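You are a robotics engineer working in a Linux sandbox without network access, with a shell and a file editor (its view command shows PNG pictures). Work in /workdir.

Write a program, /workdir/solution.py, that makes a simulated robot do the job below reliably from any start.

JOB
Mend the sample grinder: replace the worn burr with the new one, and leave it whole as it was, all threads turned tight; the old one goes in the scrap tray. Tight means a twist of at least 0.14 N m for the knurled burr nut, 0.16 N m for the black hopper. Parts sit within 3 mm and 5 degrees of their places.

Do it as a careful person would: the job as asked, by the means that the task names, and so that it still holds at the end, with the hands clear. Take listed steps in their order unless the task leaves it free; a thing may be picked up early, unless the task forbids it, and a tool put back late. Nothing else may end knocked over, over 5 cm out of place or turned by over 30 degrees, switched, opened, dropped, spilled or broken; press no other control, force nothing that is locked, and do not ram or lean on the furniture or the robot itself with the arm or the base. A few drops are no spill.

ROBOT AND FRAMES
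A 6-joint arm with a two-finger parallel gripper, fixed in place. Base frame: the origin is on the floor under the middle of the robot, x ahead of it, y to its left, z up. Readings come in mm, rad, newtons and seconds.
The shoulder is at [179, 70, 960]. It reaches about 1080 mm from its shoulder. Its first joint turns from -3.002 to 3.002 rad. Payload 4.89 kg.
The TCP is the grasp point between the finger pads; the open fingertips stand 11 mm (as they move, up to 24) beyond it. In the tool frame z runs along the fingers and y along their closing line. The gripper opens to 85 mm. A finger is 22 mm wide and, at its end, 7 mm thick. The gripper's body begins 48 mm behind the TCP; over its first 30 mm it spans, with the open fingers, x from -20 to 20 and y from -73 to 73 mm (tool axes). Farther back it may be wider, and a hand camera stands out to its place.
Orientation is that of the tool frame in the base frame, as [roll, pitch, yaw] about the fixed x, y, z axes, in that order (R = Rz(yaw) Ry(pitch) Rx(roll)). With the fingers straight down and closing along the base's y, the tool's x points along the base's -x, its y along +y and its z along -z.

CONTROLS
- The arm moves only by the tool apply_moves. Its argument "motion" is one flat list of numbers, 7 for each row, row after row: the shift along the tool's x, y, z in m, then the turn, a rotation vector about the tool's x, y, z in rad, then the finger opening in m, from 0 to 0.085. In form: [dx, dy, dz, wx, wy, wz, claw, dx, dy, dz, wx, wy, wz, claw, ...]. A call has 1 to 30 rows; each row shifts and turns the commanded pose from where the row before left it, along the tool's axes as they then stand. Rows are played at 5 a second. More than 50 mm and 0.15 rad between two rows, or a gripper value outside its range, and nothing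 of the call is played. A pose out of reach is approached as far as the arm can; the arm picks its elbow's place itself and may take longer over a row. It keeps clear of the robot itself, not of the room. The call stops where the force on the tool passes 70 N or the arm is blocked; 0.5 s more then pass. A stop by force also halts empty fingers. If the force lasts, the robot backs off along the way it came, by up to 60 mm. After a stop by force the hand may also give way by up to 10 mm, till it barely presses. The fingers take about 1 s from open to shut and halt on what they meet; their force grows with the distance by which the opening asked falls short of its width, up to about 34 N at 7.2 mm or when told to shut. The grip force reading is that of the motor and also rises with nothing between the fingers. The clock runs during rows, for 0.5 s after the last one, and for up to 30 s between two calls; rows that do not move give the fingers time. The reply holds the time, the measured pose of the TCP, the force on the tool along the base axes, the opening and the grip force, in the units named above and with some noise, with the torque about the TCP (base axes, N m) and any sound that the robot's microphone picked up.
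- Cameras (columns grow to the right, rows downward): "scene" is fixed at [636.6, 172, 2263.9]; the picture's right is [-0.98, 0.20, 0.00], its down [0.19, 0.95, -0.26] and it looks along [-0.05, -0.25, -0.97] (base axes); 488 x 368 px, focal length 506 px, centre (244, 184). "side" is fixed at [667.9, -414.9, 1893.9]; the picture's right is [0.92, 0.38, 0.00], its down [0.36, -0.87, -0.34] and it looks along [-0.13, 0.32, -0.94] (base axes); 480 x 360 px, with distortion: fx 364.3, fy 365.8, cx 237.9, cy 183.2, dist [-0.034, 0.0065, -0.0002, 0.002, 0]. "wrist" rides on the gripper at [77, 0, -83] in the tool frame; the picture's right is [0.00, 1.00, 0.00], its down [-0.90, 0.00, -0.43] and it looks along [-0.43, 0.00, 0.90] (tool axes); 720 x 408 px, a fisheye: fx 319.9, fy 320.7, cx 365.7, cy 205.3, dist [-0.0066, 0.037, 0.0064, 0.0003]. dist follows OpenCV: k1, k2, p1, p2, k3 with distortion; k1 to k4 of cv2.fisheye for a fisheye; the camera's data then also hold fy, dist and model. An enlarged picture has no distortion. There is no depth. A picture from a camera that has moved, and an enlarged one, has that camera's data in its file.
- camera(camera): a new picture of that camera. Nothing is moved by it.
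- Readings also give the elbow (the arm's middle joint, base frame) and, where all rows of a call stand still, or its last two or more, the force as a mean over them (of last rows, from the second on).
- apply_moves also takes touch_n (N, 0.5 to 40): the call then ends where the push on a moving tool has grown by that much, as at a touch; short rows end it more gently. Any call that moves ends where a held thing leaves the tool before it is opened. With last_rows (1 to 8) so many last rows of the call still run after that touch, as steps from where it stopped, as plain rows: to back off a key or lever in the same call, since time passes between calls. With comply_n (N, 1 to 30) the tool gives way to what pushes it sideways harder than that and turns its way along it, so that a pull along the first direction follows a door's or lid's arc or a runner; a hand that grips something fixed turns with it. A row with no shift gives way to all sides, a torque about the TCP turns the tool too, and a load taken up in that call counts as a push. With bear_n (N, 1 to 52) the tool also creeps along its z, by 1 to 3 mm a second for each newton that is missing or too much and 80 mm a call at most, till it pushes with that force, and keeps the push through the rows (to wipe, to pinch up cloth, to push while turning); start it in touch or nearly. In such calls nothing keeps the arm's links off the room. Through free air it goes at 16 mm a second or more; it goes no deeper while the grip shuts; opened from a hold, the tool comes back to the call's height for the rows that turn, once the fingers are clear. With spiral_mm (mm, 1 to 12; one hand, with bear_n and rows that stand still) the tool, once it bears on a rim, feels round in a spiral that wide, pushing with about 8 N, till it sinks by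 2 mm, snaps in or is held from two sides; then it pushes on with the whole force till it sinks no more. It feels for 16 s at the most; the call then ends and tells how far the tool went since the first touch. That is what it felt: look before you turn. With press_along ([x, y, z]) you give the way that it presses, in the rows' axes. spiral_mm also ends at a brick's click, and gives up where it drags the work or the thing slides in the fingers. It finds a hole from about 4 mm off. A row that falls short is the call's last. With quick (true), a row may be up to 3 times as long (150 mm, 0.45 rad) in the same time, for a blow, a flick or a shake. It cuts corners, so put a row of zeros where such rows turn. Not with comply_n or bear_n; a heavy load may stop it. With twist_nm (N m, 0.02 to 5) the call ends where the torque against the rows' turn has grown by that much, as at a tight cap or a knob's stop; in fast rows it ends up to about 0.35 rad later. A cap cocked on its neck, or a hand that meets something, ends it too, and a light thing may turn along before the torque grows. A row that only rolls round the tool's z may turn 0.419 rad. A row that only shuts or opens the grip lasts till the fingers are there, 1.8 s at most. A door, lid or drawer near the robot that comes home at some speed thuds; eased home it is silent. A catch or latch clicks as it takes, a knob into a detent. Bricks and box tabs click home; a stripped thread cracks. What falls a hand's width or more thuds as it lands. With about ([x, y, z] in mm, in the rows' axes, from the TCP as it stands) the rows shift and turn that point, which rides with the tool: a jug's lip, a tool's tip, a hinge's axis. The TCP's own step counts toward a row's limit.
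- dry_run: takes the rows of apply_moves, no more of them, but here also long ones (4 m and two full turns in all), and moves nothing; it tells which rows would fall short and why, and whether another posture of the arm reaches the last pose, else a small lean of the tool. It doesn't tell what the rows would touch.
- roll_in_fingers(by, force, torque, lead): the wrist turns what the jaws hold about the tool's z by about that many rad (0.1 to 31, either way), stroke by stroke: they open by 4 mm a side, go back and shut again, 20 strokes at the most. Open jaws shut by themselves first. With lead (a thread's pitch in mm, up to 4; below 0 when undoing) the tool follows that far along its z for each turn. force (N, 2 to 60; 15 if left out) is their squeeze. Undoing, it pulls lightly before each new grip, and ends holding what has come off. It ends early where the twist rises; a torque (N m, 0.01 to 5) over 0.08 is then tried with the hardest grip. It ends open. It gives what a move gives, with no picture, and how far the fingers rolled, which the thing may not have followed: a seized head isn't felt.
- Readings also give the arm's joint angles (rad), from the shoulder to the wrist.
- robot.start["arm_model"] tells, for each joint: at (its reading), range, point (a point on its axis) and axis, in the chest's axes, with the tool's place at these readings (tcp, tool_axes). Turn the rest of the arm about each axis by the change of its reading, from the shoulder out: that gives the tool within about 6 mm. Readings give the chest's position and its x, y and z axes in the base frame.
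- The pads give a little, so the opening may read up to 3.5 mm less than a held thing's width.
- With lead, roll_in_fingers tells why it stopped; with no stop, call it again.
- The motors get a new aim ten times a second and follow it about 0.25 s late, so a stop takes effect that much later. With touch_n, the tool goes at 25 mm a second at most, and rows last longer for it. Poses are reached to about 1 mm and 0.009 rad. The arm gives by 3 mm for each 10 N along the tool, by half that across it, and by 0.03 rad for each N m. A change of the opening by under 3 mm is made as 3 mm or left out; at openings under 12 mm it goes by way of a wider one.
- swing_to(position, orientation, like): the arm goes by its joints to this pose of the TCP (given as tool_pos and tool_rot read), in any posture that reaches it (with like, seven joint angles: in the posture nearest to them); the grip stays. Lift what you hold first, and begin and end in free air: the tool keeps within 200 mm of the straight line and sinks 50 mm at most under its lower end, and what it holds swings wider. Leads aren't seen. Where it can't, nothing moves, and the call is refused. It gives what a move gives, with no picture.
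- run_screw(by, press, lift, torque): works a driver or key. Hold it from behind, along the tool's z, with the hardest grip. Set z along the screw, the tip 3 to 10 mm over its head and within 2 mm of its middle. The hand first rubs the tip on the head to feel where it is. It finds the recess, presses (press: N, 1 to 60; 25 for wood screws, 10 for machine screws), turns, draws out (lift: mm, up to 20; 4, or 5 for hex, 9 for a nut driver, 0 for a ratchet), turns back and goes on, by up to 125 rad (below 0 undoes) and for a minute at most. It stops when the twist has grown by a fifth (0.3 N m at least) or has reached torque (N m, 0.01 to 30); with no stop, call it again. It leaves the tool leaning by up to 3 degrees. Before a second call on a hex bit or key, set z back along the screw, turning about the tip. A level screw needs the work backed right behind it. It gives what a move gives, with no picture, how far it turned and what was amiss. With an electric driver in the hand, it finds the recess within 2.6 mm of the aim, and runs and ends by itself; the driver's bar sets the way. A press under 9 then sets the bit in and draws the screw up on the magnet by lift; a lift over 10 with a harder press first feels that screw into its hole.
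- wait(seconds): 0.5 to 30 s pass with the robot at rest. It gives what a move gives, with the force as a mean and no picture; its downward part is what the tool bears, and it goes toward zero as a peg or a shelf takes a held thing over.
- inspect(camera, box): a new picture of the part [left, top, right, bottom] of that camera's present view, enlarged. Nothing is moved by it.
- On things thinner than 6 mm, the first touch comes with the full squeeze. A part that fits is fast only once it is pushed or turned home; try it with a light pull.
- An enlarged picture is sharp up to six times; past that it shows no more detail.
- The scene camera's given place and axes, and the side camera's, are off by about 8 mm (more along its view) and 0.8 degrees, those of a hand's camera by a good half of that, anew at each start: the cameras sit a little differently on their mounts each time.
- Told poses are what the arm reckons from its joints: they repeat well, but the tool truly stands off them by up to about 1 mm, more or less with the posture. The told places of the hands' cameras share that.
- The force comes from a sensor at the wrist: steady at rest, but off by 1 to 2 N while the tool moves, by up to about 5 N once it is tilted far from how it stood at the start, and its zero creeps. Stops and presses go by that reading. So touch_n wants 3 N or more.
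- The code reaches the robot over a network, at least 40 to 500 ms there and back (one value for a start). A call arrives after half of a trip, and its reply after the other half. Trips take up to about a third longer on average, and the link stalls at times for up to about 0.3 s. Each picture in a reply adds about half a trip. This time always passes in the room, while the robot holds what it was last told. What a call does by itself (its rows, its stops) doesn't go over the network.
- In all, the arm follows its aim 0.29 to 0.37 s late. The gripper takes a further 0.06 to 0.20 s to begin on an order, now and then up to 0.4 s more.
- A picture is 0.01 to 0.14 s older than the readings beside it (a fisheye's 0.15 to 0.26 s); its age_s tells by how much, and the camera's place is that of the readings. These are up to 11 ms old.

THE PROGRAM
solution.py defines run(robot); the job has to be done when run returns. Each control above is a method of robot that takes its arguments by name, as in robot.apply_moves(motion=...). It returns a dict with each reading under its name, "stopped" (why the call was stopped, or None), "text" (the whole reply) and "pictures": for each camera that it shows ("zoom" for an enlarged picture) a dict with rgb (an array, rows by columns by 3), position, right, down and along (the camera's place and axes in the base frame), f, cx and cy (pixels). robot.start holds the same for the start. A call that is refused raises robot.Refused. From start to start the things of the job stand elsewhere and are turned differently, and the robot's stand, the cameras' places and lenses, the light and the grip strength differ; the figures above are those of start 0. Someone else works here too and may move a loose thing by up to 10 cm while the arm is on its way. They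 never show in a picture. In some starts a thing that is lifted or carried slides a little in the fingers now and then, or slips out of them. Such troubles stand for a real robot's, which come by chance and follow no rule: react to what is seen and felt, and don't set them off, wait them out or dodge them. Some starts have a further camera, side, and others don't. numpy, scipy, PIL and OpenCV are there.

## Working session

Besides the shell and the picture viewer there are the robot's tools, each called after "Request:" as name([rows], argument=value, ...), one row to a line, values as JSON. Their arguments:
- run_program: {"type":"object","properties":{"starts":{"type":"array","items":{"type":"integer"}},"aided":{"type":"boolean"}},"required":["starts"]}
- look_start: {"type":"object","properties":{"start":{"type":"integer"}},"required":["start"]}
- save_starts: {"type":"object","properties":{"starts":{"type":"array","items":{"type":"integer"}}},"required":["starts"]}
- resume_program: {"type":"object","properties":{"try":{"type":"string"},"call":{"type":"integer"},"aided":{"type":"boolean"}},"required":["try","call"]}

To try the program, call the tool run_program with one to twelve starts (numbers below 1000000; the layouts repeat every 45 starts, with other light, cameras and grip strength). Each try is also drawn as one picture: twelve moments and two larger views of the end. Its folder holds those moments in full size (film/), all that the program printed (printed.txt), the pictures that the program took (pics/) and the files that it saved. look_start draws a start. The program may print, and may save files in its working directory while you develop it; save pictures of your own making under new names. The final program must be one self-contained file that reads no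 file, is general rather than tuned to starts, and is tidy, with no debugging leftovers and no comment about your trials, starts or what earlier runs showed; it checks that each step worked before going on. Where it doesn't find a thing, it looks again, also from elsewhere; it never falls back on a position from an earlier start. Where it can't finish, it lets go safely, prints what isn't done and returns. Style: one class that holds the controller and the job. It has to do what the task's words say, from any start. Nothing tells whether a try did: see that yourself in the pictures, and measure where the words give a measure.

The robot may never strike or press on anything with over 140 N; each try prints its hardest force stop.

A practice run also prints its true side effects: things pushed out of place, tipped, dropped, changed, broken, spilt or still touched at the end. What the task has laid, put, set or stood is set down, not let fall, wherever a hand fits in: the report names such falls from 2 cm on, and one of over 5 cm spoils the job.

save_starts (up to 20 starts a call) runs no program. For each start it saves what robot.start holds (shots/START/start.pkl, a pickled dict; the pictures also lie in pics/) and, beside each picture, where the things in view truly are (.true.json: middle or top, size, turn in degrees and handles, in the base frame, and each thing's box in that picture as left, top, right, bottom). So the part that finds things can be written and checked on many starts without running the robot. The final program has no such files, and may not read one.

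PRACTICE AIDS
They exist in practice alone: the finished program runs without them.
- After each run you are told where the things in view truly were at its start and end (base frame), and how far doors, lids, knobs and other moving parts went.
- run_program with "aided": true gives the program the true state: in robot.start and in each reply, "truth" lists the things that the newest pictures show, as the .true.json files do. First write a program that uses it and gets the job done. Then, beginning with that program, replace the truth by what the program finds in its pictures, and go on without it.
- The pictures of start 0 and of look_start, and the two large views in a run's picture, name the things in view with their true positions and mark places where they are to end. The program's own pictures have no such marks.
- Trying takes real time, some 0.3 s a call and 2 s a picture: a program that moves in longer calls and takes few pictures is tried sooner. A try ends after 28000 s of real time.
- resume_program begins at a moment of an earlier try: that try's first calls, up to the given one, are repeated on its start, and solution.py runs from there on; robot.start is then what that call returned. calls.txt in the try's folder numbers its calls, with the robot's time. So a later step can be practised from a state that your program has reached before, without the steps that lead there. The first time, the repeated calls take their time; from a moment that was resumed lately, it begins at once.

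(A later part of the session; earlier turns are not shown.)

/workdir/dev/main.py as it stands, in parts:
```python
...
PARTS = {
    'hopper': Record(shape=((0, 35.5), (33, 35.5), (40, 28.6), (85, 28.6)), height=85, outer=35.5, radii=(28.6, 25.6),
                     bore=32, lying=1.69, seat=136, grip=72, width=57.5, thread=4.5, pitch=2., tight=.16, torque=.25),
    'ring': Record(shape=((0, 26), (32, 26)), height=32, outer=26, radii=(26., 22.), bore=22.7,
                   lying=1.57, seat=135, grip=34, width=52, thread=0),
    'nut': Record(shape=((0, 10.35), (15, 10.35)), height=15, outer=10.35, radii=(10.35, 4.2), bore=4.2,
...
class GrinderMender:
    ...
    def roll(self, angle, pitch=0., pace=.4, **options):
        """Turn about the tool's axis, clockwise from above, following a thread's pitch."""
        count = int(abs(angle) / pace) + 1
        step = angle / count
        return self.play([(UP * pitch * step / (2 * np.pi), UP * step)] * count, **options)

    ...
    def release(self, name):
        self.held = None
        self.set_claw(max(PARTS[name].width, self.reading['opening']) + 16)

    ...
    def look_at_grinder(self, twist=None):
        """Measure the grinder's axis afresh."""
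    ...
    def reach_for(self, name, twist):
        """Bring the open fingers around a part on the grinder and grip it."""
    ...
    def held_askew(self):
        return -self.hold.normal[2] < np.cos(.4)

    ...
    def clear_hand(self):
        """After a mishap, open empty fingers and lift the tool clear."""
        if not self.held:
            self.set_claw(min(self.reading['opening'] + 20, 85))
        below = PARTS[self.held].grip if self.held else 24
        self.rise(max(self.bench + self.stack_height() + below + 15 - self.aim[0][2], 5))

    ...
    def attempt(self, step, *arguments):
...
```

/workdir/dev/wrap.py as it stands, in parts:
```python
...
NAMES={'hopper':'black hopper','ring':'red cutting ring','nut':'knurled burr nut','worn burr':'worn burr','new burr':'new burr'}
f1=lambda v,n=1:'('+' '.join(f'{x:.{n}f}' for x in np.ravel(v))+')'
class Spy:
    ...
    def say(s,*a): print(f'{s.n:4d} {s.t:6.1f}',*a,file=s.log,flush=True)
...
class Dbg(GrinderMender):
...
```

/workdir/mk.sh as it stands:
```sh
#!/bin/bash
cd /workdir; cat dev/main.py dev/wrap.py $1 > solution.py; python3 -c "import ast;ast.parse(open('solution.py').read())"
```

Request:
run_program(starts=[45,46,47,48,49,50,51,52,53,54,55,56], aided=true)

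```text
start 45: the program ran to its end; ended at 673 s after 305 calls; force stops 0; side effects: none; picture: runs/020_start45/film.png
truly, at the start (base frame, mm): sample grinder middle [604.0, -240.0, 999.0], turned -179.0 degrees; new burr middle [485.0, -97.0, 922.0], turned -167.0 degrees; red cutting ring middle [605.0, -262.0, 1061.0], turned -179.0 degrees; knurled burr nut middle [605.0, -262.0, 1084.0], turned -179.0 degrees; black hopper middle [605.0, -262.0, 1088.0], turned -179.0 degrees; worn burr middle [605.0, -262.0, 1065.0], turned -179.0 degrees; scrap top [790.0, -180.0, 914.0], turned -153.0 degrees
truly, at the end (base frame, mm): sample grinder middle [604.0, -240.0, 999.0], turned -179.0 degrees; new burr middle [605.0, -262.0, 1065.0], turned -173.0 degrees; red cutting ring middle [604.0, -263.0, 1061.0], turned -156.0 degrees; knurled burr nut middle [604.0, -262.0, 1084.0], turned 150.0 degrees; black hopper middle [604.0, -262.0, 1089.0], turned 90.0 degrees; worn burr middle [790.0, -181.0, 926.0], turned 159.0 degrees; scrap top [790.0, -180.0, 914.0], turned -153.0 degrees; scrap tray middle [790.0, -180.0, 921.0], turned -153.0 degrees; grinder leaflet middle [652.0, -485.0, 1043.0], turned -176.0 degrees; top sink unit drawer middle [846.0, -272.0, 777.0], slid to 0.0 (shut 0.0, open 475.0); tea towel middle [1101.0, -320.0, 911.0], its own corners [[896.0, -162.0, 911.0], [893.0, -463.0, 911.0], [1296.0, -472.0, 911.0], [1298.0, -171.0, 911.0]], 100% lying open
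truly, parts that move: top sink unit drawer slides from 0 (shut) to 475 (open) mm: 0 at the start, 0 to 0 on the way, 0 at the end; second sink unit drawer slides from 0 (shut) to 475 (open) mm: 0 at the start, 0 to 0 on the way, 0 at the end
Trying again: the hopper slipped out of the fingers.
The grinder is mended.
cpu 18

start 46: the program ran to its end; ended at 638 s after 291 calls; force stops 0; side effects: none; picture: runs/020_start46/film.png
truly, at the start (base frame, mm): sample grinder middle [658.0, -380.0, 999.0], turned -180.0 degrees; new burr middle [550.0, -195.0, 922.0], turned -132.0 degrees; red cutting ring middle [658.0, -402.0, 1061.0], turned -180.0 degrees; knurled burr nut middle [658.0, -402.0, 1084.0], turned -180.0 degrees; black hopper middle [658.0, -402.0, 1088.0], turned -180.0 degrees; worn burr middle [658.0, -402.0, 1065.0], turned -180.0 degrees; scrap top [757.0, -221.0, 914.0], turned -164.0 degrees
truly, at the end (base frame, mm): sample grinder middle [658.0, -380.0, 999.0], turned -180.0 degrees; new burr middle [658.0, -403.0, 1065.0], turned -140.0 degrees; red cutting ring middle [659.0, -402.0, 1061.0], turned -162.0 degrees; knurled burr nut middle [658.0, -402.0, 1084.0], turned 52.0 degrees; black hopper middle [658.0, -402.0, 1089.0], turned 35.0 degrees; worn burr middle [758.0, -223.0, 926.0], turned 145.0 degrees; scrap top [757.0, -221.0, 914.0], turned -164.0 degrees; scrap tray middle [757.0, -221.0, 921.0], turned -164.0 degrees; top sink unit drawer middle [846.0, -372.0, 777.0], slid to 0.0 (shut 0.0, open 475.0); grinder leaflet middle [650.0, -603.0, 1043.0], turned -177.0 degrees
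truly, parts that move: top sink unit drawer slides from 0 (shut) to 475 (open) mm: 0 at the start, 0 to 0 on the way, 0 at the end; second sink unit drawer slides from 0 (shut) to 475 (open) mm: 0 at the start, 0 to 0 on the way, 0 at the end
The grinder is mended.
cpu 12

start 47: the program ran to its end; ended at 616 s after 290 calls; force stops 0; side effects: none; picture: runs/020_start47/film.png
truly, at the start (base frame, mm): sample grinder middle [671.0, -225.0, 999.0], turned 177.0 degrees; new burr middle [558.0, -88.0, 922.0], turned -146.0 degrees; red cutting ring middle [670.0, -247.0, 1061.0], turned 177.0 degrees; knurled burr nut middle [670.0, -247.0, 1084.0], turned 177.0 degrees; black hopper middle [670.0, -247.0, 1088.0], turned 177.0 degrees; worn burr middle [670.0, -247.0, 1065.0], turned 177.0 degrees; scrap top [900.0, -234.0, 914.0], turned -161.0 degrees
truly, at the end (base frame, mm): sample grinder middle [671.0, -225.0, 999.0], turned 177.0 degrees; new burr middle [670.0, -247.0, 1065.0], turned -155.0 degrees; red cutting ring middle [670.0, -247.0, 1061.0], turned 176.0 degrees; knurled burr nut middle [670.0, -247.0, 1084.0], turned 134.0 degrees; black hopper middle [670.0, -247.0, 1089.0], turned -62.0 degrees; worn burr middle [900.0, -233.0, 926.0], turned 140.0 degrees; scrap top [900.0, -234.0, 914.0], turned -161.0 degrees; scrap tray middle [900.0, -234.0, 921.0], turned -161.0 degrees; grinder leaflet middle [740.0, -519.0, 1043.0], turned 177.0 degrees; top sink unit drawer middle [946.0, -272.0, 777.0], slid to 0.0 (shut 0.0, open 475.0); tea towel middle [1201.0, -320.0, 911.0], its own corners [[996.0, -162.0, 911.0], [993.0, -463.0, 911.0], [1396.0, -472.0, 911.0], [1398.0, -171.0, 911.0]], 100% lying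 open
truly, parts that move: top sink unit drawer slides from 0 (shut) to 475 (open) mm: 0 at the start, 0 to 0 on the way, 0 at the end; second sink unit drawer slides from 0 (shut) to 475 (open) mm: 0 at the start, 0 to 0 on the way, 0 at the end
Trying again: the ring is no longer where it was.
The grinder is mended.
cpu 12

start 48: the program ran to its end; ended at 597 s after 322 calls; force stops 0; side effects: none; picture: runs/020_start48/film.png
truly, at the start (base frame, mm): sample grinder middle [563.0, -220.0, 999.0], turned -166.0 degrees; new burr middle [438.0, -292.0, 922.0], turned 66.0 degrees; red cutting ring middle [568.0, -242.0, 1061.0], turned -166.0 degrees; knurled burr nut middle [568.0, -242.0, 1084.0], turned -166.0 degrees; black hopper middle [568.0, -242.0, 1088.0], turned -166.0 degrees; worn burr middle [568.0, -242.0, 1065.0], turned -166.0 degrees; scrap top [731.0, -112.0, 914.0], turned -179.0 degrees; scrap tray middle [731.0, -112.0, 921.0], turned -179.0 degrees
truly, at the end (base frame, mm): sample grinder middle [563.0, -220.0, 999.0], turned -166.0 degrees; new burr middle [569.0, -242.0, 1065.0], turned 80.0 degrees; red cutting ring middle [568.0, -242.0, 1061.0], turned -165.0 degrees; knurled burr nut middle [568.0, -242.0, 1084.0], turned 124.0 degrees; black hopper middle [568.0, -242.0, 1089.0], turned 69.0 degrees; worn burr middle [731.0, -115.0, 926.0], turned 143.0 degrees; scrap top [731.0, -112.0, 914.0], turned -179.0 degrees; scrap tray middle [731.0, -112.0, 921.0], turned -179.0 degrees; grinder leaflet middle [604.0, -437.0, 1043.0], turned -177.0 degrees; top sink unit drawer middle [796.0, -272.0, 777.0], slid to 0.0 (shut 0.0, open 475.0); tea towel middle [1051.0, -320.0, 911.0], its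 own corners [[846.0, -162.0, 911.0], [843.0, -463.0, 911.0], [1246.0, -472.0, 911.0], [1248.0, -171.0, 911.0]], 100% lying open
truly, parts that move: top sink unit drawer slides from 0 (shut) to 475 (open) mm: 0 at the start, 0 to 0 on the way, 0 at the end; second sink unit drawer slides from 0 (shut) to 475 (open) mm: 0 at the start, 0 to 0 on the way, 0 at the end
The grinder is mended.
cpu 12

start 49: the program ran to its end; ended at 587 s after 295 calls; force stops 0; side effects: none; picture: runs/020_start49/film.png
truly, at the start (base frame, mm): sample grinder middle [741.0, -339.0, 999.0], turned 162.0 degrees; new burr middle [575.0, -129.0, 922.0], turned -115.0 degrees; red cutting ring middle [734.0, -361.0, 1061.0], turned 162.0 degrees; knurled burr nut middle [734.0, -361.0, 1084.0], turned 162.0 degrees; black hopper middle [734.0, -361.0, 1088.0], turned 162.0 degrees; worn burr middle [734.0, -361.0, 1065.0], turned 162.0 degrees; scrap top [925.0, -235.0, 914.0], turned -179.0 degrees
truly, at the end (base frame, mm): sample grinder middle [741.0, -339.0, 999.0], turned 162.0 degrees; new burr middle [734.0, -361.0, 1065.0], turned -125.0 degrees; red cutting ring middle [734.0, -361.0, 1061.0], turned 162.0 degrees; knurled burr nut middle [734.0, -361.0, 1084.0], turned -121.0 degrees; black hopper middle [734.0, -361.0, 1089.0], turned -7.0 degrees; worn burr middle [923.0, -235.0, 926.0], turned 108.0 degrees; scrap top [925.0, -235.0, 914.0], turned -179.0 degrees; scrap tray middle [925.0, -235.0, 921.0], turned -179.0 degrees; top sink unit drawer middle [946.0, -322.0, 777.0], slid to 0.0 (shut 0.0, open 475.0); grinder leaflet middle [753.0, -571.0, 1043.0], turned 178.0 degrees; tea towel middle [1201.0, -370.0, 911.0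], its own corners [[996.0, -212.0, 911.0], [993.0, -513.0, 911.0], [1396.0, -522.0, 911.0], [1398.0, -221.0, 911.0]], 100% lying open
truly, parts that move: top sink unit drawer slides from 0 (shut) to 475 (open) mm: 0 at the start, 0 to 0 on the way, 0 at the end; second sink unit drawer slides from 0 (shut) to 475 (open) mm: 0 at the start, 0 to 0 on the way, 0 at the end
The grinder is mended.
cpu 12

start 50: the program ran to its end; ended at 691 s after 317 calls; force stops 0; side effects: none; picture: runs/020_start50/film.png
truly, at the start (base frame, mm): sample grinder middle [700.0, -310.0, 999.0], turned 173.0 degrees; new burr middle [538.0, -330.0, 922.0], turned -41.0 degrees; red cutting ring middle [697.0, -332.0, 1061.0], turned 173.0 degrees; knurled burr nut middle [697.0, -332.0, 1084.0], turned 173.0 degrees; black hopper middle [697.0, -332.0, 1088.0], turned 173.0 degrees; worn burr middle [697.0, -332.0, 1065.0], turned 173.0 degrees; scrap top [854.0, -300.0, 914.0], turned 173.0 degrees; grinder leaflet middle [715.0, -567.0, 1043.0], turned 170.0 degrees
truly, at the end (base frame, mm): sample grinder middle [700.0, -310.0, 999.0], turned 173.0 degrees; new burr middle [697.0, -331.0, 1065.0], turned -33.0 degrees; red cutting ring middle [697.0, -332.0, 1061.0], turned 104.0 degrees; knurled burr nut middle [697.0, -332.0, 1084.0], turned 154.0 degrees; black hopper middle [697.0, -332.0, 1089.0], turned 5.0 degrees; worn burr middle [855.0, -303.0, 926.0], turned 78.0 degrees; scrap top [854.0, -300.0, 914.0], turned 173.0 degrees; scrap tray middle [854.0, -300.0, 921.0], turned 173.0 degrees; grinder leaflet middle [715.0, -567.0, 1043.0], turned 170.0 degrees; top sink unit drawer middle [896.0, -372.0, 777.0], slid to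 0.0 (shut 0.0, open 475.0); tea towel middle [1151.0, -420.0, 911.0], its own corners [[946.0, -262.0, 911.0], [943.0, -563.0, 911.0], [1346.0, -572.0, 911.0], [1348.0, -271.0, 911.0]], 100% lying open
truly, parts that move: top sink unit drawer slides from 0 (shut) to 475 (open) mm: 0 at the start, 0 to 0 on the way, 0 at the end; second sink unit drawer slides from 0 (shut) to 475 (open) mm: 0 at the start, 0 to 0 on the way, 0 at the end
The grinder is mended.
cpu 12

start 51: the program ran to its end; ended at 602 s after 291 calls; force stops 0; side effects: none; picture: runs/020_start51/film.png
truly, at the start (base frame, mm): sample grinder middle [630.0, -262.0, 999.0], turned -136.0 degrees; new burr middle [644.0, -75.0, 922.0], turned -118.0 degrees; red cutting ring middle [646.0, -278.0, 1061.0], turned -136.0 degrees; knurled burr nut middle [646.0, -278.0, 1084.0], turned -136.0 degrees; black hopper middle [646.0, -278.0, 1088.0], turned -136.0 degrees; worn burr middle [646.0, -278.0, 1065.0], turned -136.0 degrees; scrap top [866.0, -239.0, 914.0], turned 155.0 degrees
truly, at the end (base frame, mm): sample grinder middle [630.0, -262.0, 999.0], turned -136.0 degrees; new burr middle [646.0, -278.0, 1065.0], turned -132.0 degrees; red cutting ring middle [646.0, -278.0, 1061.0], turned -136.0 degrees; knurled burr nut middle [646.0, -278.0, 1084.0], turned 162.0 degrees; black hopper middle [646.0, -278.0, 1089.0], turned 98.0 degrees; worn burr middle [866.0, -241.0, 926.0], turned 149.0 degrees; scrap top [866.0, -239.0, 914.0], turned 155.0 degrees; scrap tray middle [866.0, -239.0, 921.0], turned 155.0 degrees; grinder leaflet middle [700.0, -507.0, 1043.0], turned -173.0 degrees; tea towel middle [1151.0, -320.0, 911.0], its own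 corners [[946.0, -162.0, 911.0], [943.0, -463.0, 911.0], [1346.0, -472.0, 911.0], [1348.0, -171.0, 911.0]], 100% lying open; top sink unit drawer middle [896.0, -272.0, 777.0], slid to 0.0 (shut 0.0, open 475.0)
truly, parts that move: top sink unit drawer slides from 0 (shut) to 475 (open) mm: 0 at the start, 0 to 0 on the way, 0 at the end; second sink unit drawer slides from 0 (shut) to 475 (open) mm: 0 at the start, 0 to 0 on the way, 0 at the end
Trying again: the new burr is no longer where it was.
The grinder is mended.
cpu 12

start 52: the program ran to its end; ended at 612 s after 299 calls; force stops 0; side effects: none; picture: runs/020_start52/film.png
truly, at the start (base frame, mm): sample grinder middle [650.0, -340.0, 999.0], turned 177.0 degrees; new burr middle [648.0, -166.0, 922.0], turned -175.0 degrees; red cutting ring middle [649.0, -363.0, 1061.0], turned 177.0 degrees; knurled burr nut middle [649.0, -363.0, 1084.0], turned 177.0 degrees; black hopper middle [649.0, -363.0, 1088.0], turned 177.0 degrees; worn burr middle [649.0, -363.0, 1065.0], turned 177.0 degrees; scrap top [759.0, -165.0, 914.0], turned -150.0 degrees
truly, at the end (base frame, mm): sample grinder middle [650.0, -340.0, 999.0], turned 177.0 degrees; new burr middle [649.0, -363.0, 1065.0], turned 171.0 degrees; red cutting ring middle [649.0, -363.0, 1061.0], turned 172.0 degrees; knurled burr nut middle [649.0, -363.0, 1084.0], turned 120.0 degrees; black hopper middle [649.0, -363.0, 1089.0], turned 7.0 degrees; worn burr middle [760.0, -166.0, 926.0], turned 159.0 degrees; scrap top [759.0, -165.0, 914.0], turned -150.0 degrees; scrap tray middle [759.0, -165.0, 921.0], turned -150.0 degrees; top sink unit drawer middle [846.0, -322.0, 777.0], slid to 0.0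 (shut 0.0, open 475.0); grinder leaflet middle [642.0, -558.0, 1043.0], turned 177.0 degrees
truly, parts that move: top sink unit drawer slides from 0 (shut) to 475 (open) mm: 0 at the start, 0 to 0 on the way, 0 at the end; second sink unit drawer slides from 0 (shut) to 475 (open) mm: 0 at the start, 0 to 0 on the way, 0 at the end
The grinder is mended.
cpu 12

start 53: the program ran to its end; ended at 637 s after 306 calls; force stops 0; side effects: none; picture: runs/020_start53/film.png
truly, at the start (base frame, mm): sample grinder middle [579.0, -315.0, 999.0], turned 149.0 degrees; new burr middle [447.0, -169.0, 922.0], turned -106.0 degrees; red cutting ring middle [568.0, -334.0, 1061.0], turned 149.0 degrees; knurled burr nut middle [568.0, -334.0, 1084.0], turned 149.0 degrees; black hopper middle [568.0, -334.0, 1088.0], turned 149.0 degrees; worn burr middle [568.0, -334.0, 1065.0], turned 149.0 degrees; scrap top [813.0, -286.0, 914.0], turned 159.0 degrees
truly, at the end (base frame, mm): sample grinder middle [579.0, -315.0, 999.0], turned 149.0 degrees; new burr middle [567.0, -334.0, 1065.0], turned -117.0 degrees; red cutting ring middle [567.0, -334.0, 1061.0], turned 80.0 degrees; knurled burr nut middle [567.0, -334.0, 1084.0], turned 160.0 degrees; black hopper middle [567.0, -334.0, 1089.0], turned 27.0 degrees; worn burr middle [812.0, -287.0, 926.0], turned 78.0 degrees; scrap top [813.0, -286.0, 914.0], turned 159.0 degrees; scrap tray middle [813.0, -286.0, 921.0], turned 159.0 degrees; tea towel middle [1101.0, -420.0, 911.0], its own corners [[896.0, -262.0, 911.0], [893.0, -563.0, 911.0], [1296.0, -572.0, 911.0], [1298.0, -271.0, 911.0]], 100% lying open; grinder leaflet middle [670.0, -618.0, 1043.0], turned 179.0 degrees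; top sink unit drawer middle [846.0, -372.0, 777.0], slid to 0.0 (shut 0.0, open 475.0)
truly, parts that move: top sink unit drawer slides from 0 (shut) to 475 (open) mm: 0 at the start, 0 to 0 on the way, 0 at the end; second sink unit drawer slides from 0 (shut) to 475 (open) mm: 0 at the start, 0 to 0 on the way, 0 at the end
Trying again: the new burr is no longer where it was.
The grinder is mended.
cpu 12

start 54: the program ran to its end; ended at 619 s after 294 calls; force stops 0; side effects: none; picture: runs/020_start54/film.png
truly, at the start (base frame, mm): sample grinder middle [782.0, -317.0, 999.0], turned -174.0 degrees; new burr middle [454.0, -386.0, 922.0], turned 140.0 degrees; red cutting ring middle [785.0, -339.0, 1061.0], turned -174.0 degrees; knurled burr nut middle [785.0, -339.0, 1084.0], turned -174.0 degrees; black hopper middle [785.0, -339.0, 1088.0], turned -174.0 degrees; worn burr middle [785.0, -339.0, 1065.0], turned -174.0 degrees; scrap top [602.0, -249.0, 914.0], turned 150.0 degrees; scrap tray middle [602.0, -249.0, 921.0], turned 150.0 degrees
truly, at the end (base frame, mm): sample grinder middle [783.0, -317.0, 999.0], turned -174.0 degrees; new burr middle [784.0, -339.0, 1065.0], turned 162.0 degrees; red cutting ring middle [784.0, -340.0, 1061.0], turned 162.0 degrees; knurled burr nut middle [785.0, -339.0, 1084.0], turned 151.0 degrees; black hopper middle [785.0, -339.0, 1089.0], turned 62.0 degrees; worn burr middle [602.0, -250.0, 926.0], turned 92.0 degrees; scrap top [602.0, -249.0, 914.0], turned 150.0 degrees; scrap tray middle [602.0, -249.0, 921.0], turned 150.0 degrees; grinder leaflet middle [664.0, -605.0, 1043.0], turned -176.0 degrees
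truly, parts that move: top sink unit drawer slides from 0 (shut) to 475 (open) mm: 0 at the start, 0 to 0 on the way, 0 at the end; second sink unit drawer slides from 0 (shut) to 475 (open) mm: 0 at the start, 0 to 0 on the way, 0 at the end
The grinder is mended.
cpu 12

start 55: the program ran to its end; ended at 616 s after 294 calls; force stops 0; side effects: none; picture: runs/020_start55/film.png
truly, at the start (base frame, mm): sample grinder middle [749.0, -298.0, 999.0], turned 177.0 degrees; new burr middle [627.0, -247.0, 922.0], turned 57.0 degrees; red cutting ring middle [748.0, -321.0, 1061.0], turned 177.0 degrees; knurled burr nut middle [748.0, -321.0, 1084.0], turned 177.0 degrees; black hopper middle [748.0, -321.0, 1088.0], turned 177.0 degrees; worn burr middle [748.0, -321.0, 1065.0], turned 177.0 degrees; scrap top [907.0, -341.0, 914.0], turned -172.0 degrees
truly, at the end (base frame, mm): sample grinder middle [749.0, -298.0, 999.0], turned 177.0 degrees; new burr middle [748.0, -321.0, 1065.0], turned 58.0 degrees; red cutting ring middle [748.0, -321.0, 1061.0], turned 177.0 degrees; knurled burr nut middle [748.0, -321.0, 1084.0], turned 134.0 degrees; black hopper middle [748.0, -321.0, 1089.0], turned 54.0 degrees; worn burr middle [908.0, -343.0, 926.0], turned 47.0 degrees; scrap top [907.0, -341.0, 914.0], turned -172.0 degrees; scrap tray middle [907.0, -341.0, 921.0], turned -172.0 degrees; grinder leaflet middle [743.0, -584.0, 1043.0], turned 175.0 degrees; top sink unit drawer middle [946.0, -372.0, 777.0], slid to 0.0 (shut 0.0, open 475.0); tea towel middle [1201.0, -420.0, 911.0], its own corners [[996.0, -262.0, 911.0], [993.0, -563.0, 911.0], [1396.0, -572.0, 911.0], [1398.0, -271.0, 911.0]], 100% lying open
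truly, parts that move: top sink unit drawer slides from 0 (shut) to 475 (open) mm: 0 at the start, 0 to 0 on the way, 0 at the end; second sink unit drawer slides from 0 (shut) to 475 (open) mm: 0 at the start, 0 to 0 on the way, 0 at the end
The grinder is mended.
cpu 12

start 56: the program ran to its end; ended at 700 s after 289 calls; force stops 0; side effects: none; picture: runs/020_start56/film.png
truly, at the start (base frame, mm): sample grinder middle [775.0, -230.0, 999.0], turned 162.0 degrees; new burr middle [657.0, -141.0, 922.0], turned 82.0 degrees; red cutting ring middle [768.0, -252.0, 1061.0], turned 162.0 degrees; knurled burr nut middle [768.0, -252.0, 1084.0], turned 162.0 degrees; black hopper middle [768.0, -252.0, 1088.0], turned 162.0 degrees; worn burr middle [768.0, -252.0, 1065.0], turned 162.0 degrees; scrap top [951.0, -163.0, 914.0], turned 178.0 degrees
truly, at the end (base frame, mm): sample grinder middle [775.0, -230.0, 999.0], turned 162.0 degrees; new burr middle [769.0, -251.0, 1065.0], turned 78.0 degrees; red cutting ring middle [768.0, -252.0, 1061.0], turned -175.0 degrees; knurled burr nut middle [768.0, -252.0, 1084.0], turned 144.0 degrees; black hopper middle [768.0, -252.0, 1089.0], turned 34.0 degrees; worn burr middle [950.0, -165.0, 926.0], turned 104.0 degrees; scrap top [951.0, -163.0, 914.0], turned 178.0 degrees; scrap tray middle [951.0, -163.0, 921.0], turned 178.0 degrees; grinder leaflet middle [798.0, -483.0, 1043.0], turned 177.0 degrees; top sink unit drawer middle [996.0, -272.0, 777.0], slid to 0.0 (shut 0.0, open 475.0); tea towel middle [1251.0, -320.0, 911.0], its own corners [[1046.0, -162.0, 911.0], [1043.0, -463.0, 911.0], [1446.0, -472.0, 911.0], [1448.0, -171.0, 911.0]], 100% lying open
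truly, parts that move: top sink unit drawer slides from 0 (shut) to 475 (open) mm: 0 at the start, 0 to 0 on the way, 0 at the end; second sink unit drawer slides from 0 (shut) to 475 (open) mm: 0 at the start, 0 to 0 on the way, 0 at the end
The grinder is mended.
cpu 12
```

```bash
cd /workdir && cp dev/main.py dev/main_v4.py
for s in 45 46 47 48 49 50 51 52 53 54 55 56; do echo -n "$s: "; awk '/> tighten/{if(c)printf "%s %.3f(n=%d) ",n,t,c; n=$5; t=0;c=0} /\. torque/{v=substr($5,2)+0; if(v>t)t=v; c++} END{printf "%s %.3f(n=%d)",n,t,c}' runs/020_start$s/log.txt; grep -c spiral runs/020_start$s/log.txt | sed 's/^/ spiral:/' | tr '\n' ' '; grep '\. tray' runs/020_start$s/log.txt | awk '{printf "%s",$5}'; grep -m1 -o 'gf .*' runs/020_start$s/log.txt; done
cat > dev/x5.py <<'EOF'

def run(robot):
    spy=Spy(robot); d=Dbg(spy); T=spy.truth
    rng=np.random.default_rng(int(abs(robot.start['pictures']['scene']['position'][0]*1000))+SEED)
    plain=spy.apply_moves; drops=[]
    def apply_moves(motion,**kw):
        rows=np.array(motion).reshape(-1,7); moving=np.flatnonzero(np.abs(rows[:,:6]).sum(1)>0)
        if d.held and not kw and not d.retries and RATE and not d.held_askew() and rng.random()<1-(1-RATE)**len(moving):
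            k=rng.choice(moving); name=d.held; claw=rows[0,6]
            rows=np.vstack([rows,np.zeros((3,7))])[:k+3]; rows[k:,6]=min(PARTS[name].width+18,85)/1000
            plain(motion=[float(x) for x in rows.ravel()]); spy.wait(seconds=.5)
            p=plain(motion=[0.,0,0,0,0,0,rows[-1,6]]*2)
            spy.wait(seconds=2); spy.camera(camera='scene'); spy.camera(camera='wrist'); t=T[NAMES[name]]
            spy.say('DROP',name,'from',f1(np.array(p['tool_pos'])-d.axis,0),'to',f1(np.array(t['centre'])-d.axis,0),'tilt',t['tilt'])
            return dict(p,opening=0.)
        return plain(motion=motion,**kw)
    spy.apply_moves=apply_moves
    out=[]; import builtins; pr=builtins.print
    d.run()
    if 'hopper' in d.stack and 'new burr' in d.stack:
        globals()['RATE']=0; spy.camera(camera='wrist')
        spy.say('END',*[f"{n}:{f1(np.array(T[NAMES[n]]['centre'])-d.axis,0)}t{T[NAMES[n]]['tilt']}" for n in ('new burr','nut','ring','hopper')])
        for name in ('hopper','ring','nut'):
            if name!='ring':
                d.look_at_grinder(0.); d.reach_for(name,0.); z=np.mean([spy.wait(seconds=.5)['ft_torque'][2] for _ in range(3)]); tq=[]
                for _ in range(14): d.roll(-.035); tq.append(z-d.reading['ft_torque'][2])
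                print('break-away',name,round(max(tq),2)); spy.say('break',name,f1(tq,2)); d.release(name); d.clear_hand()
            if name!='nut': d.attempt(d.remove,name)
SEED=0; RATE=1/60
EOF
./mk.sh dev/x5.py
```

```text
45: nut 0.240(n=5) hopper 0.270(n=6) spiral:0 (1.139)(1.112)(1.088)(1.087)gf 38.7
46: nut 0.220(n=6) hopper 0.265(n=4) spiral:0 (1.181)(1.114)(1.064)(1.077)gf 32.1
47: nut 0.220(n=4) hopper 0.250(n=5) spiral:0 (1.115)(1.141)(1.131)(1.123)gf 35.9
48: nut 0.120(n=30) nut 0.225(n=2) hopper 0.260(n=5) spiral:0 (1.156)(1.172)(1.152)(1.139)gf 19.4
49: nut 0.250(n=11) hopper 0.255(n=4) spiral:0 (1.100)(1.104)(1.091)(1.087)gf 29.2
50: nut 0.220(n=21) hopper 0.255(n=4) spiral:0 (1.118)(1.114)(1.060)(1.075)gf 25.1
51: nut 0.220(n=5) hopper 0.255(n=6) spiral:0 (1.106)(1.122)(1.066)(1.077)gf 33.7
52: nut 0.240(n=12) hopper 0.260(n=4) spiral:0 (1.177)(1.080)(1.053)(1.062)gf 24.4
53: nut 0.225(n=4) hopper 0.250(n=5) spiral:1 (1.102)(1.156)(1.144)(1.142)gf 34.5
54: nut 0.240(n=8) hopper 0.250(n=4) spiral:0 (1.138)(1.173)(1.142)(1.133)gf 27.5
55: nut 0.225(n=13) hopper 0.255(n=5) spiral:0 (1.103)(1.140)(1.135)(1.133)gf 27.4
56: nut 0.235(n=10) hopper 0.260(n=4) spiral:0 (1.132)(1.145)(1.126)(1.125)gf 26.2
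```

Request:
run_program(starts=[57,58,59,60,61,62,63,64,90,91,92,93], aided=true)

```text
start 57: the program ran to its end; ended at 957 s after 489 calls; force stops 0; side effects: none; picture: runs/021_start57/film.png
truly, at the start (base frame, mm): sample grinder middle [598.0, -367.0, 999.0], turned -179.0 degrees; new burr middle [504.0, -265.0, 922.0], turned -96.0 degrees; red cutting ring middle [598.0, -389.0, 1061.0], turned -179.0 degrees; knurled burr nut middle [598.0, -389.0, 1084.0], turned -179.0 degrees; black hopper middle [598.0, -389.0, 1088.0], turned -179.0 degrees; scrap top [775.0, -256.0, 914.0], turned 173.0 degrees; grinder leaflet middle [690.0, -565.0, 1043.0], turned -180.0 degrees
truly, at the end (base frame, mm): sample grinder middle [597.0, -366.0, 999.0], turned -179.0 degrees; new burr middle [597.0, -389.0, 1065.0], turned -97.0 degrees; red cutting ring middle [778.0, -388.0, 926.0], turned 115.0 degrees; knurled burr nut middle [598.0, -389.0, 1085.0], turned -98.0 degrees; black hopper middle [610.0, -197.0, 952.0], turned -68.0 degrees; worn burr middle [776.0, -258.0, 926.0], turned 129.0 degrees; scrap top [775.0, -256.0, 914.0], turned 173.0 degrees; grinder leaflet middle [690.0, -565.0, 1043.0], turned -180.0 degrees; scrap tray middle [775.0, -256.0, 921.0], turned 173.0 degrees
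truly, parts that move: top sink unit drawer slides from 0 (shut) to 475 (open) mm: 0 at the start, 0 to 0 on the way, 0 at the end; second sink unit drawer slides from 0 (shut) to 475 (open) mm: 0 at the start, 0 to 0 on the way, 0 at the end
Trying again: the hopper slipped out of the fingers.
The grinder is mended.
break-away hopper 0.25
Trying again: the ring slipped out of the fingers.
Trying again: the ring slipped out of the fingers.
break-away nut 0.11

start 58: the program ran to its end; ended at 689 s after 294 calls; force stops 0; side effects: none; picture: runs/021_start58/film.png
truly, at the start (base frame, mm): sample grinder middle [646.0, -284.0, 999.0], turned -166.0 degrees; new burr middle [531.0, -222.0, 922.0], turned 106.0 degrees; red cutting ring middle [651.0, -306.0, 1061.0], turned -166.0 degrees; knurled burr nut middle [651.0, -306.0, 1084.0], turned -166.0 degrees; black hopper middle [651.0, -306.0, 1088.0], turned -166.0 degrees; worn burr middle [651.0, -306.0, 1065.0], turned -166.0 degrees; scrap top [824.0, -273.0, 914.0], turned -174.0 degrees
truly, at the end (base frame, mm): 
truly, parts that move: top sink unit drawer slides from 0 (shut) to 475 (open) mm: 0 at the start, 0 to 0 on the way, 0 at the end; second sink unit drawer slides from 0 (shut) to 475 (open) mm: 0 at the start, 0 to 0 on the way, 0 at the end
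Trying again: the nut slipped out of the fingers.
Trying again: the worn burr slipped out of the fingers.
Trying again: the new burr slipped out of the fingers.
Trying again: stopped in row 2: the held thing left the tool; the commanded pose is now the measured one.
Trying again: the fingers did not get hold of the new burr.
Trying again: the fingers did not get hold of the new burr.
Trying again: the fingers did not get hold of the new burr.
Trying again: the fingers did not get hold of the new burr.
Giving up: a step failed again and again. Not done: fit the new burr, fit the nut, fit the ring, fit the hopper, check the tray.

start 59: the program ran to its end; ended at 909 s after 392 calls; force stops 0; side effects: none; picture: runs/021_start59/film.png
truly, at the start (base frame, mm): sample grinder middle [464.0, -253.0, 999.0], turned -178.0 degrees; new burr middle [679.0, -103.0, 922.0], turned 166.0 degrees; red cutting ring middle [465.0, -276.0, 1061.0], turned -178.0 degrees; knurled burr nut middle [465.0, -275.0, 1084.0], turned -178.0 degrees; black hopper middle [465.0, -275.0, 1088.0], turned -178.0 degrees; worn burr middle [465.0, -276.0, 1065.0], turned -178.0 degrees; scrap top [592.0, -152.0, 914.0], turned 93.0 degrees
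truly, at the end (base frame, mm): sample grinder middle [465.0, -253.0, 999.0], turned -178.0 degrees; new burr middle [466.0, -276.0, 1065.0], turned 139.0 degrees; red cutting ring middle [717.0, -228.0, 926.0], turned 114.0 degrees; knurled burr nut middle [465.0, -276.0, 1085.0], turned 151.0 degrees; black hopper middle [658.0, -324.0, 952.0], turned -35.0 degrees; worn burr middle [593.0, -154.0, 926.0], turned -141.0 degrees; scrap top [592.0, -152.0, 914.0], turned 93.0 degrees; scrap tray middle [592.0, -152.0, 921.0], turned 93.0 degrees; grinder leaflet middle [604.0, -500.0, 1043.0], turned -174.0 degrees
truly, parts that move: top sink unit drawer slides from 0 (shut) to 475 (open) mm: 0 at the start, 0 to 0 on the way, 0 at the end; second sink unit drawer slides from 0 (shut) to 475 (open) mm: 0 at the start, 0 to 0 on the way, 0 at the end
Trying again: the ring slipped out of the fingers.
The grinder is mended.
break-away hopper 0.23
break-away nut 0.13

start 60: the program ran to its end; ended at 1029 s after 456 calls; force stops 0; side effects: none; picture: runs/021_start60/film.png
truly, at the start (base frame, mm): sample grinder middle [774.0, -298.0, 999.0], turned 179.0 degrees; new burr middle [648.0, -104.0, 922.0], turned 122.0 degrees; red cutting ring middle [774.0, -321.0, 1061.0], turned 179.0 degrees; knurled burr nut middle [774.0, -321.0, 1084.0], turned 179.0 degrees; black hopper middle [774.0, -321.0, 1088.0], turned 179.0 degrees; worn burr middle [774.0, -321.0, 1065.0], turned 179.0 degrees; scrap top [756.0, -106.0, 914.0], turned -172.0 degrees
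truly, at the end (base frame, mm): sample grinder middle [774.0, -298.0, 999.0], turned 179.0 degrees; new burr middle [774.0, -320.0, 1065.0], turned 111.0 degrees; red cutting ring middle [582.0, -321.0, 926.0], turned 169.0 degrees; knurled burr nut middle [774.0, -321.0, 1084.0], turned 29.0 degrees; black hopper middle [617.0, -200.0, 952.0], turned -97.0 degrees; worn burr middle [755.0, -109.0, 926.0], turned 128.0 degrees; scrap top [756.0, -106.0, 914.0], turned -172.0 degrees; grinder leaflet middle [688.0, -507.0, 1043.0], turned -180.0 degrees; scrap tray middle [756.0, -106.0, 921.0], turned -172.0 degrees; top sink unit drawer middle [896.0, -272.0, 777.0], slid to 0.0 (shut 0.0, open 475.0); tea towel middle [1151.0, -320.0, 911.0], its own corners [[946.0, -162.0, 911.0], [943.0, -463.0, 911.0], [1346.0, -472.0, 911.0], [1348.0, -171.0, 911.0]], 100% lying open
truly, parts that move: top sink unit drawer slides from 0 (shut) to 475 (open) mm: 0 at the start, 0 to 0 on the way, 0 at the end; second sink unit drawer slides from 0 (shut) to 475 (open) mm: 0 at the start, 0 to 0 on the way, 0 at the end
Trying again: the nut slipped out of the fingers.
The grinder is mended.
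break-away hopper 0.28
break-away nut 0.24

start 61: the program ran to its end; ended at 849 s after 416 calls; force stops 0; side effects: none; picture: runs/021_start61/film.png
truly, at the start (base frame, mm): sample grinder middle [536.0, -300.0, 999.0], turned 171.0 degrees; new burr middle [458.0, -159.0, 922.0], turned -133.0 degrees; red cutting ring middle [532.0, -322.0, 1061.0], turned 171.0 degrees; knurled burr nut middle [532.0, -322.0, 1084.0], turned 171.0 degrees; black hopper middle [532.0, -322.0, 1088.0], turned 171.0 degrees; scrap top [697.0, -181.0, 914.0], turned 176.0 degrees; grinder leaflet middle [586.0, -549.0, 1043.0], turned 180.0 degrees
truly, at the end (base frame, mm): sample grinder middle [536.0, -300.0, 999.0], turned 171.0 degrees; new burr middle [533.0, -322.0, 1065.0], turned -133.0 degrees; red cutting ring middle [665.0, -418.0, 926.0], turned 81.0 degrees; knurled burr nut middle [532.0, -322.0, 1084.0], turned -165.0 degrees; black hopper middle [724.0, -346.0, 952.0], turned -67.0 degrees; worn burr middle [698.0, -182.0, 926.0], turned 114.0 degrees; scrap top [697.0, -181.0, 914.0], turned 176.0 degrees; grinder leaflet middle [586.0, -549.0, 1043.0], turned 180.0 degrees; scrap tray middle [697.0, -181.0, 921.0], turned 176.0 degrees; top sink unit drawer middle [796.0, -322.0, 777.0], slid to 0.0 (shut 0.0, open 475.0)
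truly, parts that move: top sink unit drawer slides from 0 (shut) to 475 (open) mm: 0 at the start, 0 to 0 on the way, 0 at the end; second sink unit drawer slides from 0 (shut) to 475 (open) mm: 0 at the start, 0 to 0 on the way, 0 at the end; third sink unit drawer slides from 0 (shut) to 475 (open) mm: 0 at the start, 0 to 0 on the way, 0 at the end
Trying again: the worn burr slipped out of the fingers.
The grinder is mended.
break-away hopper 0.3
break-away nut 0.15

start 62: the program ran to its end; ended at 934 s after 449 calls; force stops 0; side effects: none; picture: runs/021_start62/film.png
truly, at the start (base frame, mm): sample grinder middle [637.0, -320.0, 999.0], turned 158.0 degrees; new burr middle [737.0, -148.0, 922.0], turned 81.0 degrees; red cutting ring middle [629.0, -341.0, 1061.0], turned 158.0 degrees; knurled burr nut middle [629.0, -341.0, 1084.0], turned 158.0 degrees; black hopper middle [629.0, -341.0, 1088.0], turned 158.0 degrees; worn burr middle [629.0, -341.0, 1065.0], turned 158.0 degrees; scrap top [828.0, -260.0, 914.0], turned -151.0 degrees
truly, at the end (base frame, mm): sample grinder middle [636.0, -320.0, 999.0], turned 160.0 degrees; new burr middle [629.0, -341.0, 1065.0], turned 65.0 degrees; red cutting ring middle [653.0, -161.0, 926.0], turned -54.0 degrees; knurled burr nut middle [628.0, -341.0, 1084.0], turned 127.0 degrees; black hopper middle [544.0, -161.0, 952.0], turned 150.0 degrees; worn burr middle [826.0, -260.0, 926.0], turned 138.0 degrees; scrap top [828.0, -260.0, 914.0], turned -151.0 degrees; grinder leaflet middle [704.0, -552.0, 1043.0], turned -176.0 degrees; scrap tray middle [828.0, -260.0, 921.0], turned -151.0 degrees; top sink unit drawer middle [896.0, -322.0, 777.0], slid to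 0.0 (shut 0.0, open 475.0)
truly, parts that move: top sink unit drawer slides from 0 (shut) to 475 (open) mm: 0 at the start, 0 to 0 on the way, 0 at the end; second sink unit drawer slides from 0 (shut) to 475 (open) mm: 0 at the start, 0 to 0 on the way, 0 at the end
Trying again: the ring slipped out of the fingers.
Trying again: the hopper slipped out of the fingers.
The grinder is mended.
break-away hopper 0.26
break-away nut 0.21

start 63: the program ran to its end; ended at 524 s after 210 calls; force stops 0; side effects: none; picture: runs/021_start63/film.png
truly, at the start (base frame, mm): sample grinder middle [658.0, -250.0, 999.0], turned -179.0 degrees; new burr middle [654.0, -80.0, 922.0], turned -89.0 degrees; red cutting ring middle [658.0, -272.0, 1061.0], turned -179.0 degrees; knurled burr nut middle [658.0, -272.0, 1084.0], turned -179.0 degrees; black hopper middle [658.0, -272.0, 1088.0], turned -179.0 degrees; scrap top [811.0, -248.0, 914.0], turned 147.0 degrees
truly, at the end (base frame, mm): sample grinder middle [658.0, -250.0, 999.0], turned -179.0 degrees; new burr middle [405.0, -207.0, 924.0], turned -149.0 degrees; red cutting ring middle [766.0, -117.0, 926.0], turned -163.0 degrees; knurled burr nut middle [766.0, -392.0, 917.0], turned -6.0 degrees; black hopper middle [514.0, -141.0, 952.0], turned 6.0 degrees; worn burr middle [462.0, -291.0, 926.0], turned -170.0 degrees; scrap top [502.0, -285.0, 914.0], turned -25.0 degrees; scrap tray middle [502.0, -285.0, 921.0], turned -25.0 degrees; grinder leaflet middle [653.0, -518.0, 1043.0], turned 178.0 degrees
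truly, parts that move: top sink unit drawer slides from 0 (shut) to 475 (open) mm: 0 at the start, 0 to 0 on the way, 0 at the end; second sink unit drawer slides from 0 (shut) to 475 (open) mm: 0 at the start, 0 to 0 on the way, 0 at the end; third sink unit drawer slides from 0 (shut) to 475 (open) mm: 0 at the start, 0 to 0 on the way, 0 at the end
Trying again: the new burr slipped out of the fingers.
Trying again: the fingers did not get hold of the new burr.
Trying again: the fingers did not get hold of the new burr.
Trying again: the new burr could not be laid down.
Giving up: the new burr slipped out of the fingers. Not done: fit the new burr, fit the nut, fit the ring, fit the hopper, check the tray.

start 64: the program ran to its end; ended at 933 s after 429 calls; force stops 0; side effects: none; picture: runs/021_start64/film.png
truly, at the start (base frame, mm): sample grinder middle [659.0, -352.0, 999.0], turned 171.0 degrees; new burr middle [825.0, -490.0, 922.0], turned -162.0 degrees; red cutting ring middle [655.0, -374.0, 1061.0], turned 171.0 degrees; knurled burr nut middle [655.0, -374.0, 1084.0], turned 171.0 degrees; black hopper middle [655.0, -374.0, 1088.0], turned 171.0 degrees; worn burr middle [655.0, -374.0, 1065.0], turned 171.0 degrees; scrap top [870.0, -330.0, 914.0], turned 178.0 degrees
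truly, at the end (base frame, mm): sample grinder middle [658.0, -352.0, 999.0], turned 173.0 degrees; new burr middle [655.0, -374.0, 1065.0], turned -168.0 degrees; red cutting ring middle [655.0, -374.0, 1061.0], turned 171.0 degrees; knurled burr nut middle [655.0, -374.0, 1084.0], turned 132.0 degrees; black hopper middle [788.0, -306.0, 954.0], turned -51.0 degrees; worn burr middle [870.0, -329.0, 926.0], turned -55.0 degrees; scrap top [870.0, -330.0, 914.0], turned 178.0 degrees; scrap tray middle [870.0, -330.0, 921.0], turned 178.0 degrees
truly, parts that move: top sink unit drawer slides from 0 (shut) to 475 (open) mm: 0 at the start, 0 to 0 on the way, 0 at the end; second sink unit drawer slides from 0 (shut) to 475 (open) mm: 0 at the start, 0 to 0 on the way, 0 at the end
Trying again: the hopper slipped out of the fingers.
Trying again: the ring slipped out of the fingers.
Trying again: the worn burr slipped out of the fingers.
Trying again: the hopper slipped out of the fingers.
Giving up: the hopper was not found on the bench. Not done: fit the hopper, check the tray.

start 90: the program ran to its end; ended at 1464 s after 567 calls; force stops 0; side effects: none; picture: runs/021_start90/film.png
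truly, at the start (base frame, mm): sample grinder middle [604.0, -240.0, 999.0], turned -179.0 degrees; new burr middle [485.0, -97.0, 922.0], turned -167.0 degrees; red cutting ring middle [605.0, -262.0, 1061.0], turned -179.0 degrees; knurled burr nut middle [605.0, -262.0, 1084.0], turned -179.0 degrees; black hopper middle [605.0, -262.0, 1088.0], turned -179.0 degrees; scrap top [790.0, -180.0, 914.0], turned -153.0 degrees
truly, at the end (base frame, mm): sample grinder middle [604.0, -240.0, 999.0], turned -179.0 degrees; new burr middle [605.0, -262.0, 1065.0], turned -174.0 degrees; red cutting ring middle [581.0, -83.0, 926.0], turned -25.0 degrees; knurled burr nut middle [604.0, -262.0, 1084.0], turned 26.0 degrees; black hopper middle [784.0, -310.0, 952.0], turned -41.0 degrees; worn burr middle [790.0, -183.0, 926.0], turned 151.0 degrees; scrap top [790.0, -180.0, 914.0], turned -153.0 degrees; grinder leaflet middle [652.0, -485.0, 1043.0], turned -176.0 degrees; scrap tray middle [790.0, -180.0, 921.0], turned -153.0 degrees; top sink unit drawer middle [846.0, -272.0, 777.0], slid to 0.0 (shut 0.0, open 475.0)
truly, parts that move: top sink unit drawer slides from 0 (shut) to 475 (open) mm: 0 at the start, 0 to 0 on the way, 0 at the end; second sink unit drawer slides from 0 (shut) to 475 (open) mm: 0 at the start, 0 to 0 on the way, 0 at the end
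Trying again: the worn burr slipped out of the fingers.
Trying again: the nut slipped out of the fingers.
Trying again: the nut is upside down.
Trying again: the ring slipped out of the fingers.
The grinder is mended.
break-away hopper 0.25
break-away nut 0.17

start 91: the program ran to its end; ended at 926 s after 427 calls; force stops 0; side effects: none; picture: runs/021_start91/film.png
truly, at the start (base frame, mm): sample grinder middle [658.0, -380.0, 999.0], turned -180.0 degrees; new burr middle [550.0, -195.0, 922.0], turned -132.0 degrees; red cutting ring middle [658.0, -402.0, 1061.0], turned -180.0 degrees; knurled burr nut middle [658.0, -402.0, 1084.0], turned -180.0 degrees; black hopper middle [658.0, -402.0, 1088.0], turned -180.0 degrees; scrap top [757.0, -221.0, 914.0], turned -164.0 degrees
truly, at the end (base frame, mm): sample grinder middle [658.0, -380.0, 999.0], turned -180.0 degrees; new burr middle [659.0, -403.0, 1065.0], turned -135.0 degrees; red cutting ring middle [479.0, -451.0, 926.0], turned -153.0 degrees; knurled burr nut middle [658.0, -402.0, 1084.0], turned 55.0 degrees; black hopper middle [502.0, -283.0, 952.0], turned -99.0 degrees; worn burr middle [758.0, -222.0, 926.0], turned 144.0 degrees; scrap top [757.0, -221.0, 914.0], turned -164.0 degrees; grinder leaflet middle [650.0, -603.0, 1043.0], turned -177.0 degrees; scrap tray middle [757.0, -221.0, 921.0], turned -164.0 degrees; top sink unit drawer middle [846.0, -372.0, 777.0], slid to 0.0 (shut 0.0, open 475.0)
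truly, parts that move: top sink unit drawer slides from 0 (shut) to 475 (open) mm: 0 at the start, 0 to 0 on the way, 0 at the end; second sink unit drawer slides from 0 (shut) to 475 (open) mm: 0 at the start, 0 to 0 on the way, 0 at the end
Trying again: the ring slipped out of the fingers.
Trying again: the new burr slipped out of the fingers.
The grinder is mended.
break-away hopper 0.3
break-away nut 0.14

start 92: the program ran to its end; ended at 1241 s after 518 calls; force stops 0; side effects: none; picture: runs/021_start92/film.png
truly, at the start (base frame, mm): sample grinder middle [671.0, -225.0, 999.0], turned 177.0 degrees; new burr middle [558.0, -88.0, 922.0], turned -146.0 degrees; red cutting ring middle [670.0, -247.0, 1061.0], turned 177.0 degrees; knurled burr nut middle [670.0, -247.0, 1084.0], turned 177.0 degrees; black hopper middle [670.0, -247.0, 1088.0], turned 177.0 degrees; worn burr middle [670.0, -247.0, 1065.0], turned 177.0 degrees; scrap top [900.0, -234.0, 914.0], turned -162.0 degrees
truly, at the end (base frame, mm): sample grinder middle [671.0, -225.0, 999.0], turned 177.0 degrees; new burr middle [670.0, -247.0, 1065.0], turned -59.0 degrees; red cutting ring middle [814.0, -127.0, 926.0], turned -168.0 degrees; knurled burr nut middle [670.0, -247.0, 1085.0], turned -163.0 degrees; black hopper middle [778.0, -379.0, 952.0], turned 120.0 degrees; worn burr middle [902.0, -232.0, 926.0], turned 142.0 degrees; scrap top [903.0, -232.0, 914.0], turned -159.0 degrees; grinder leaflet middle [740.0, -519.0, 1043.0], turned 177.0 degrees; scrap tray middle [903.0, -232.0, 921.0], turned -159.0 degrees
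truly, parts that move: top sink unit drawer slides from 0 (shut) to 475 (open) mm: 0 at the start, 0 to 0 on the way, 0 at the end; second sink unit drawer slides from 0 (shut) to 475 (open) mm: 0 at the start, 0 to 0 on the way, 0 at the end
Trying again: the nut slipped out of the fingers.
Trying again: the worn burr slipped out of the fingers.
Trying again: the new burr slipped out of the fingers.
Trying again: the new burr slipped out of the fingers.
Trying again: the hopper slipped out of the fingers.
The grinder is mended.
break-away hopper 0.23
break-away nut 0.18

start 93: the program ran to its end; ended at 585 s after 237 calls; force stops 0; side effects: none; picture: runs/021_start93/film.png
truly, at the start (base frame, mm): sample grinder middle [563.0, -220.0, 999.0], turned -166.0 degrees; new burr middle [438.0, -292.0, 922.0], turned 66.0 degrees; red cutting ring middle [568.0, -242.0, 1061.0], turned -166.0 degrees; knurled burr nut middle [568.0, -242.0, 1084.0], turned -166.0 degrees; black hopper middle [568.0, -242.0, 1088.0], turned -166.0 degrees; scrap top [731.0, -112.0, 914.0], turned -179.0 degrees
truly, at the end (base frame, mm): sample grinder middle [560.0, -221.0, 999.0], turned -163.0 degrees; new burr middle [438.0, -292.0, 922.0], turned 66.0 degrees; red cutting ring middle [436.0, -111.0, 926.0], turned -160.0 degrees; knurled burr nut middle [460.0, -179.0, 917.0], turned 155.0 degrees; black hopper middle [760.0, -253.0, 952.0], turned 14.0 degrees; worn burr middle [567.0, -242.0, 1065.0], turned -163.0 degrees; scrap top [731.0, -112.0, 914.0], turned -179.0 degrees; grinder leaflet middle [604.0, -437.0, 1043.0], turned -177.0 degrees; scrap tray middle [731.0, -112.0, 921.0], turned -179.0 degrees
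truly, parts that move: top sink unit drawer slides from 0 (shut) to 475 (open) mm: 0 at the start, 0 to 0 on the way, 0 at the end; second sink unit drawer slides from 0 (shut) to 475 (open) mm: 0 at the start, 0 to 0 on the way, 0 at the end
Trying again: the hopper slipped out of the fingers.
Trying again: the nut slipped out of the fingers.
Trying again: the fingers met something on their way to the nut.
Trying again: the fingers met something on their way to the nut.
Trying again: the fingers met something on their way to the nut.
Trying again: the fingers met something on their way to the nut.
Trying again: the fingers met something on their way to the nut.
Giving up: a step failed again and again. Not done: take off the nut, put the worn burr in the tray, fit the new burr, fit the nut, fit the ring, fit the hopper, check the tray.
```

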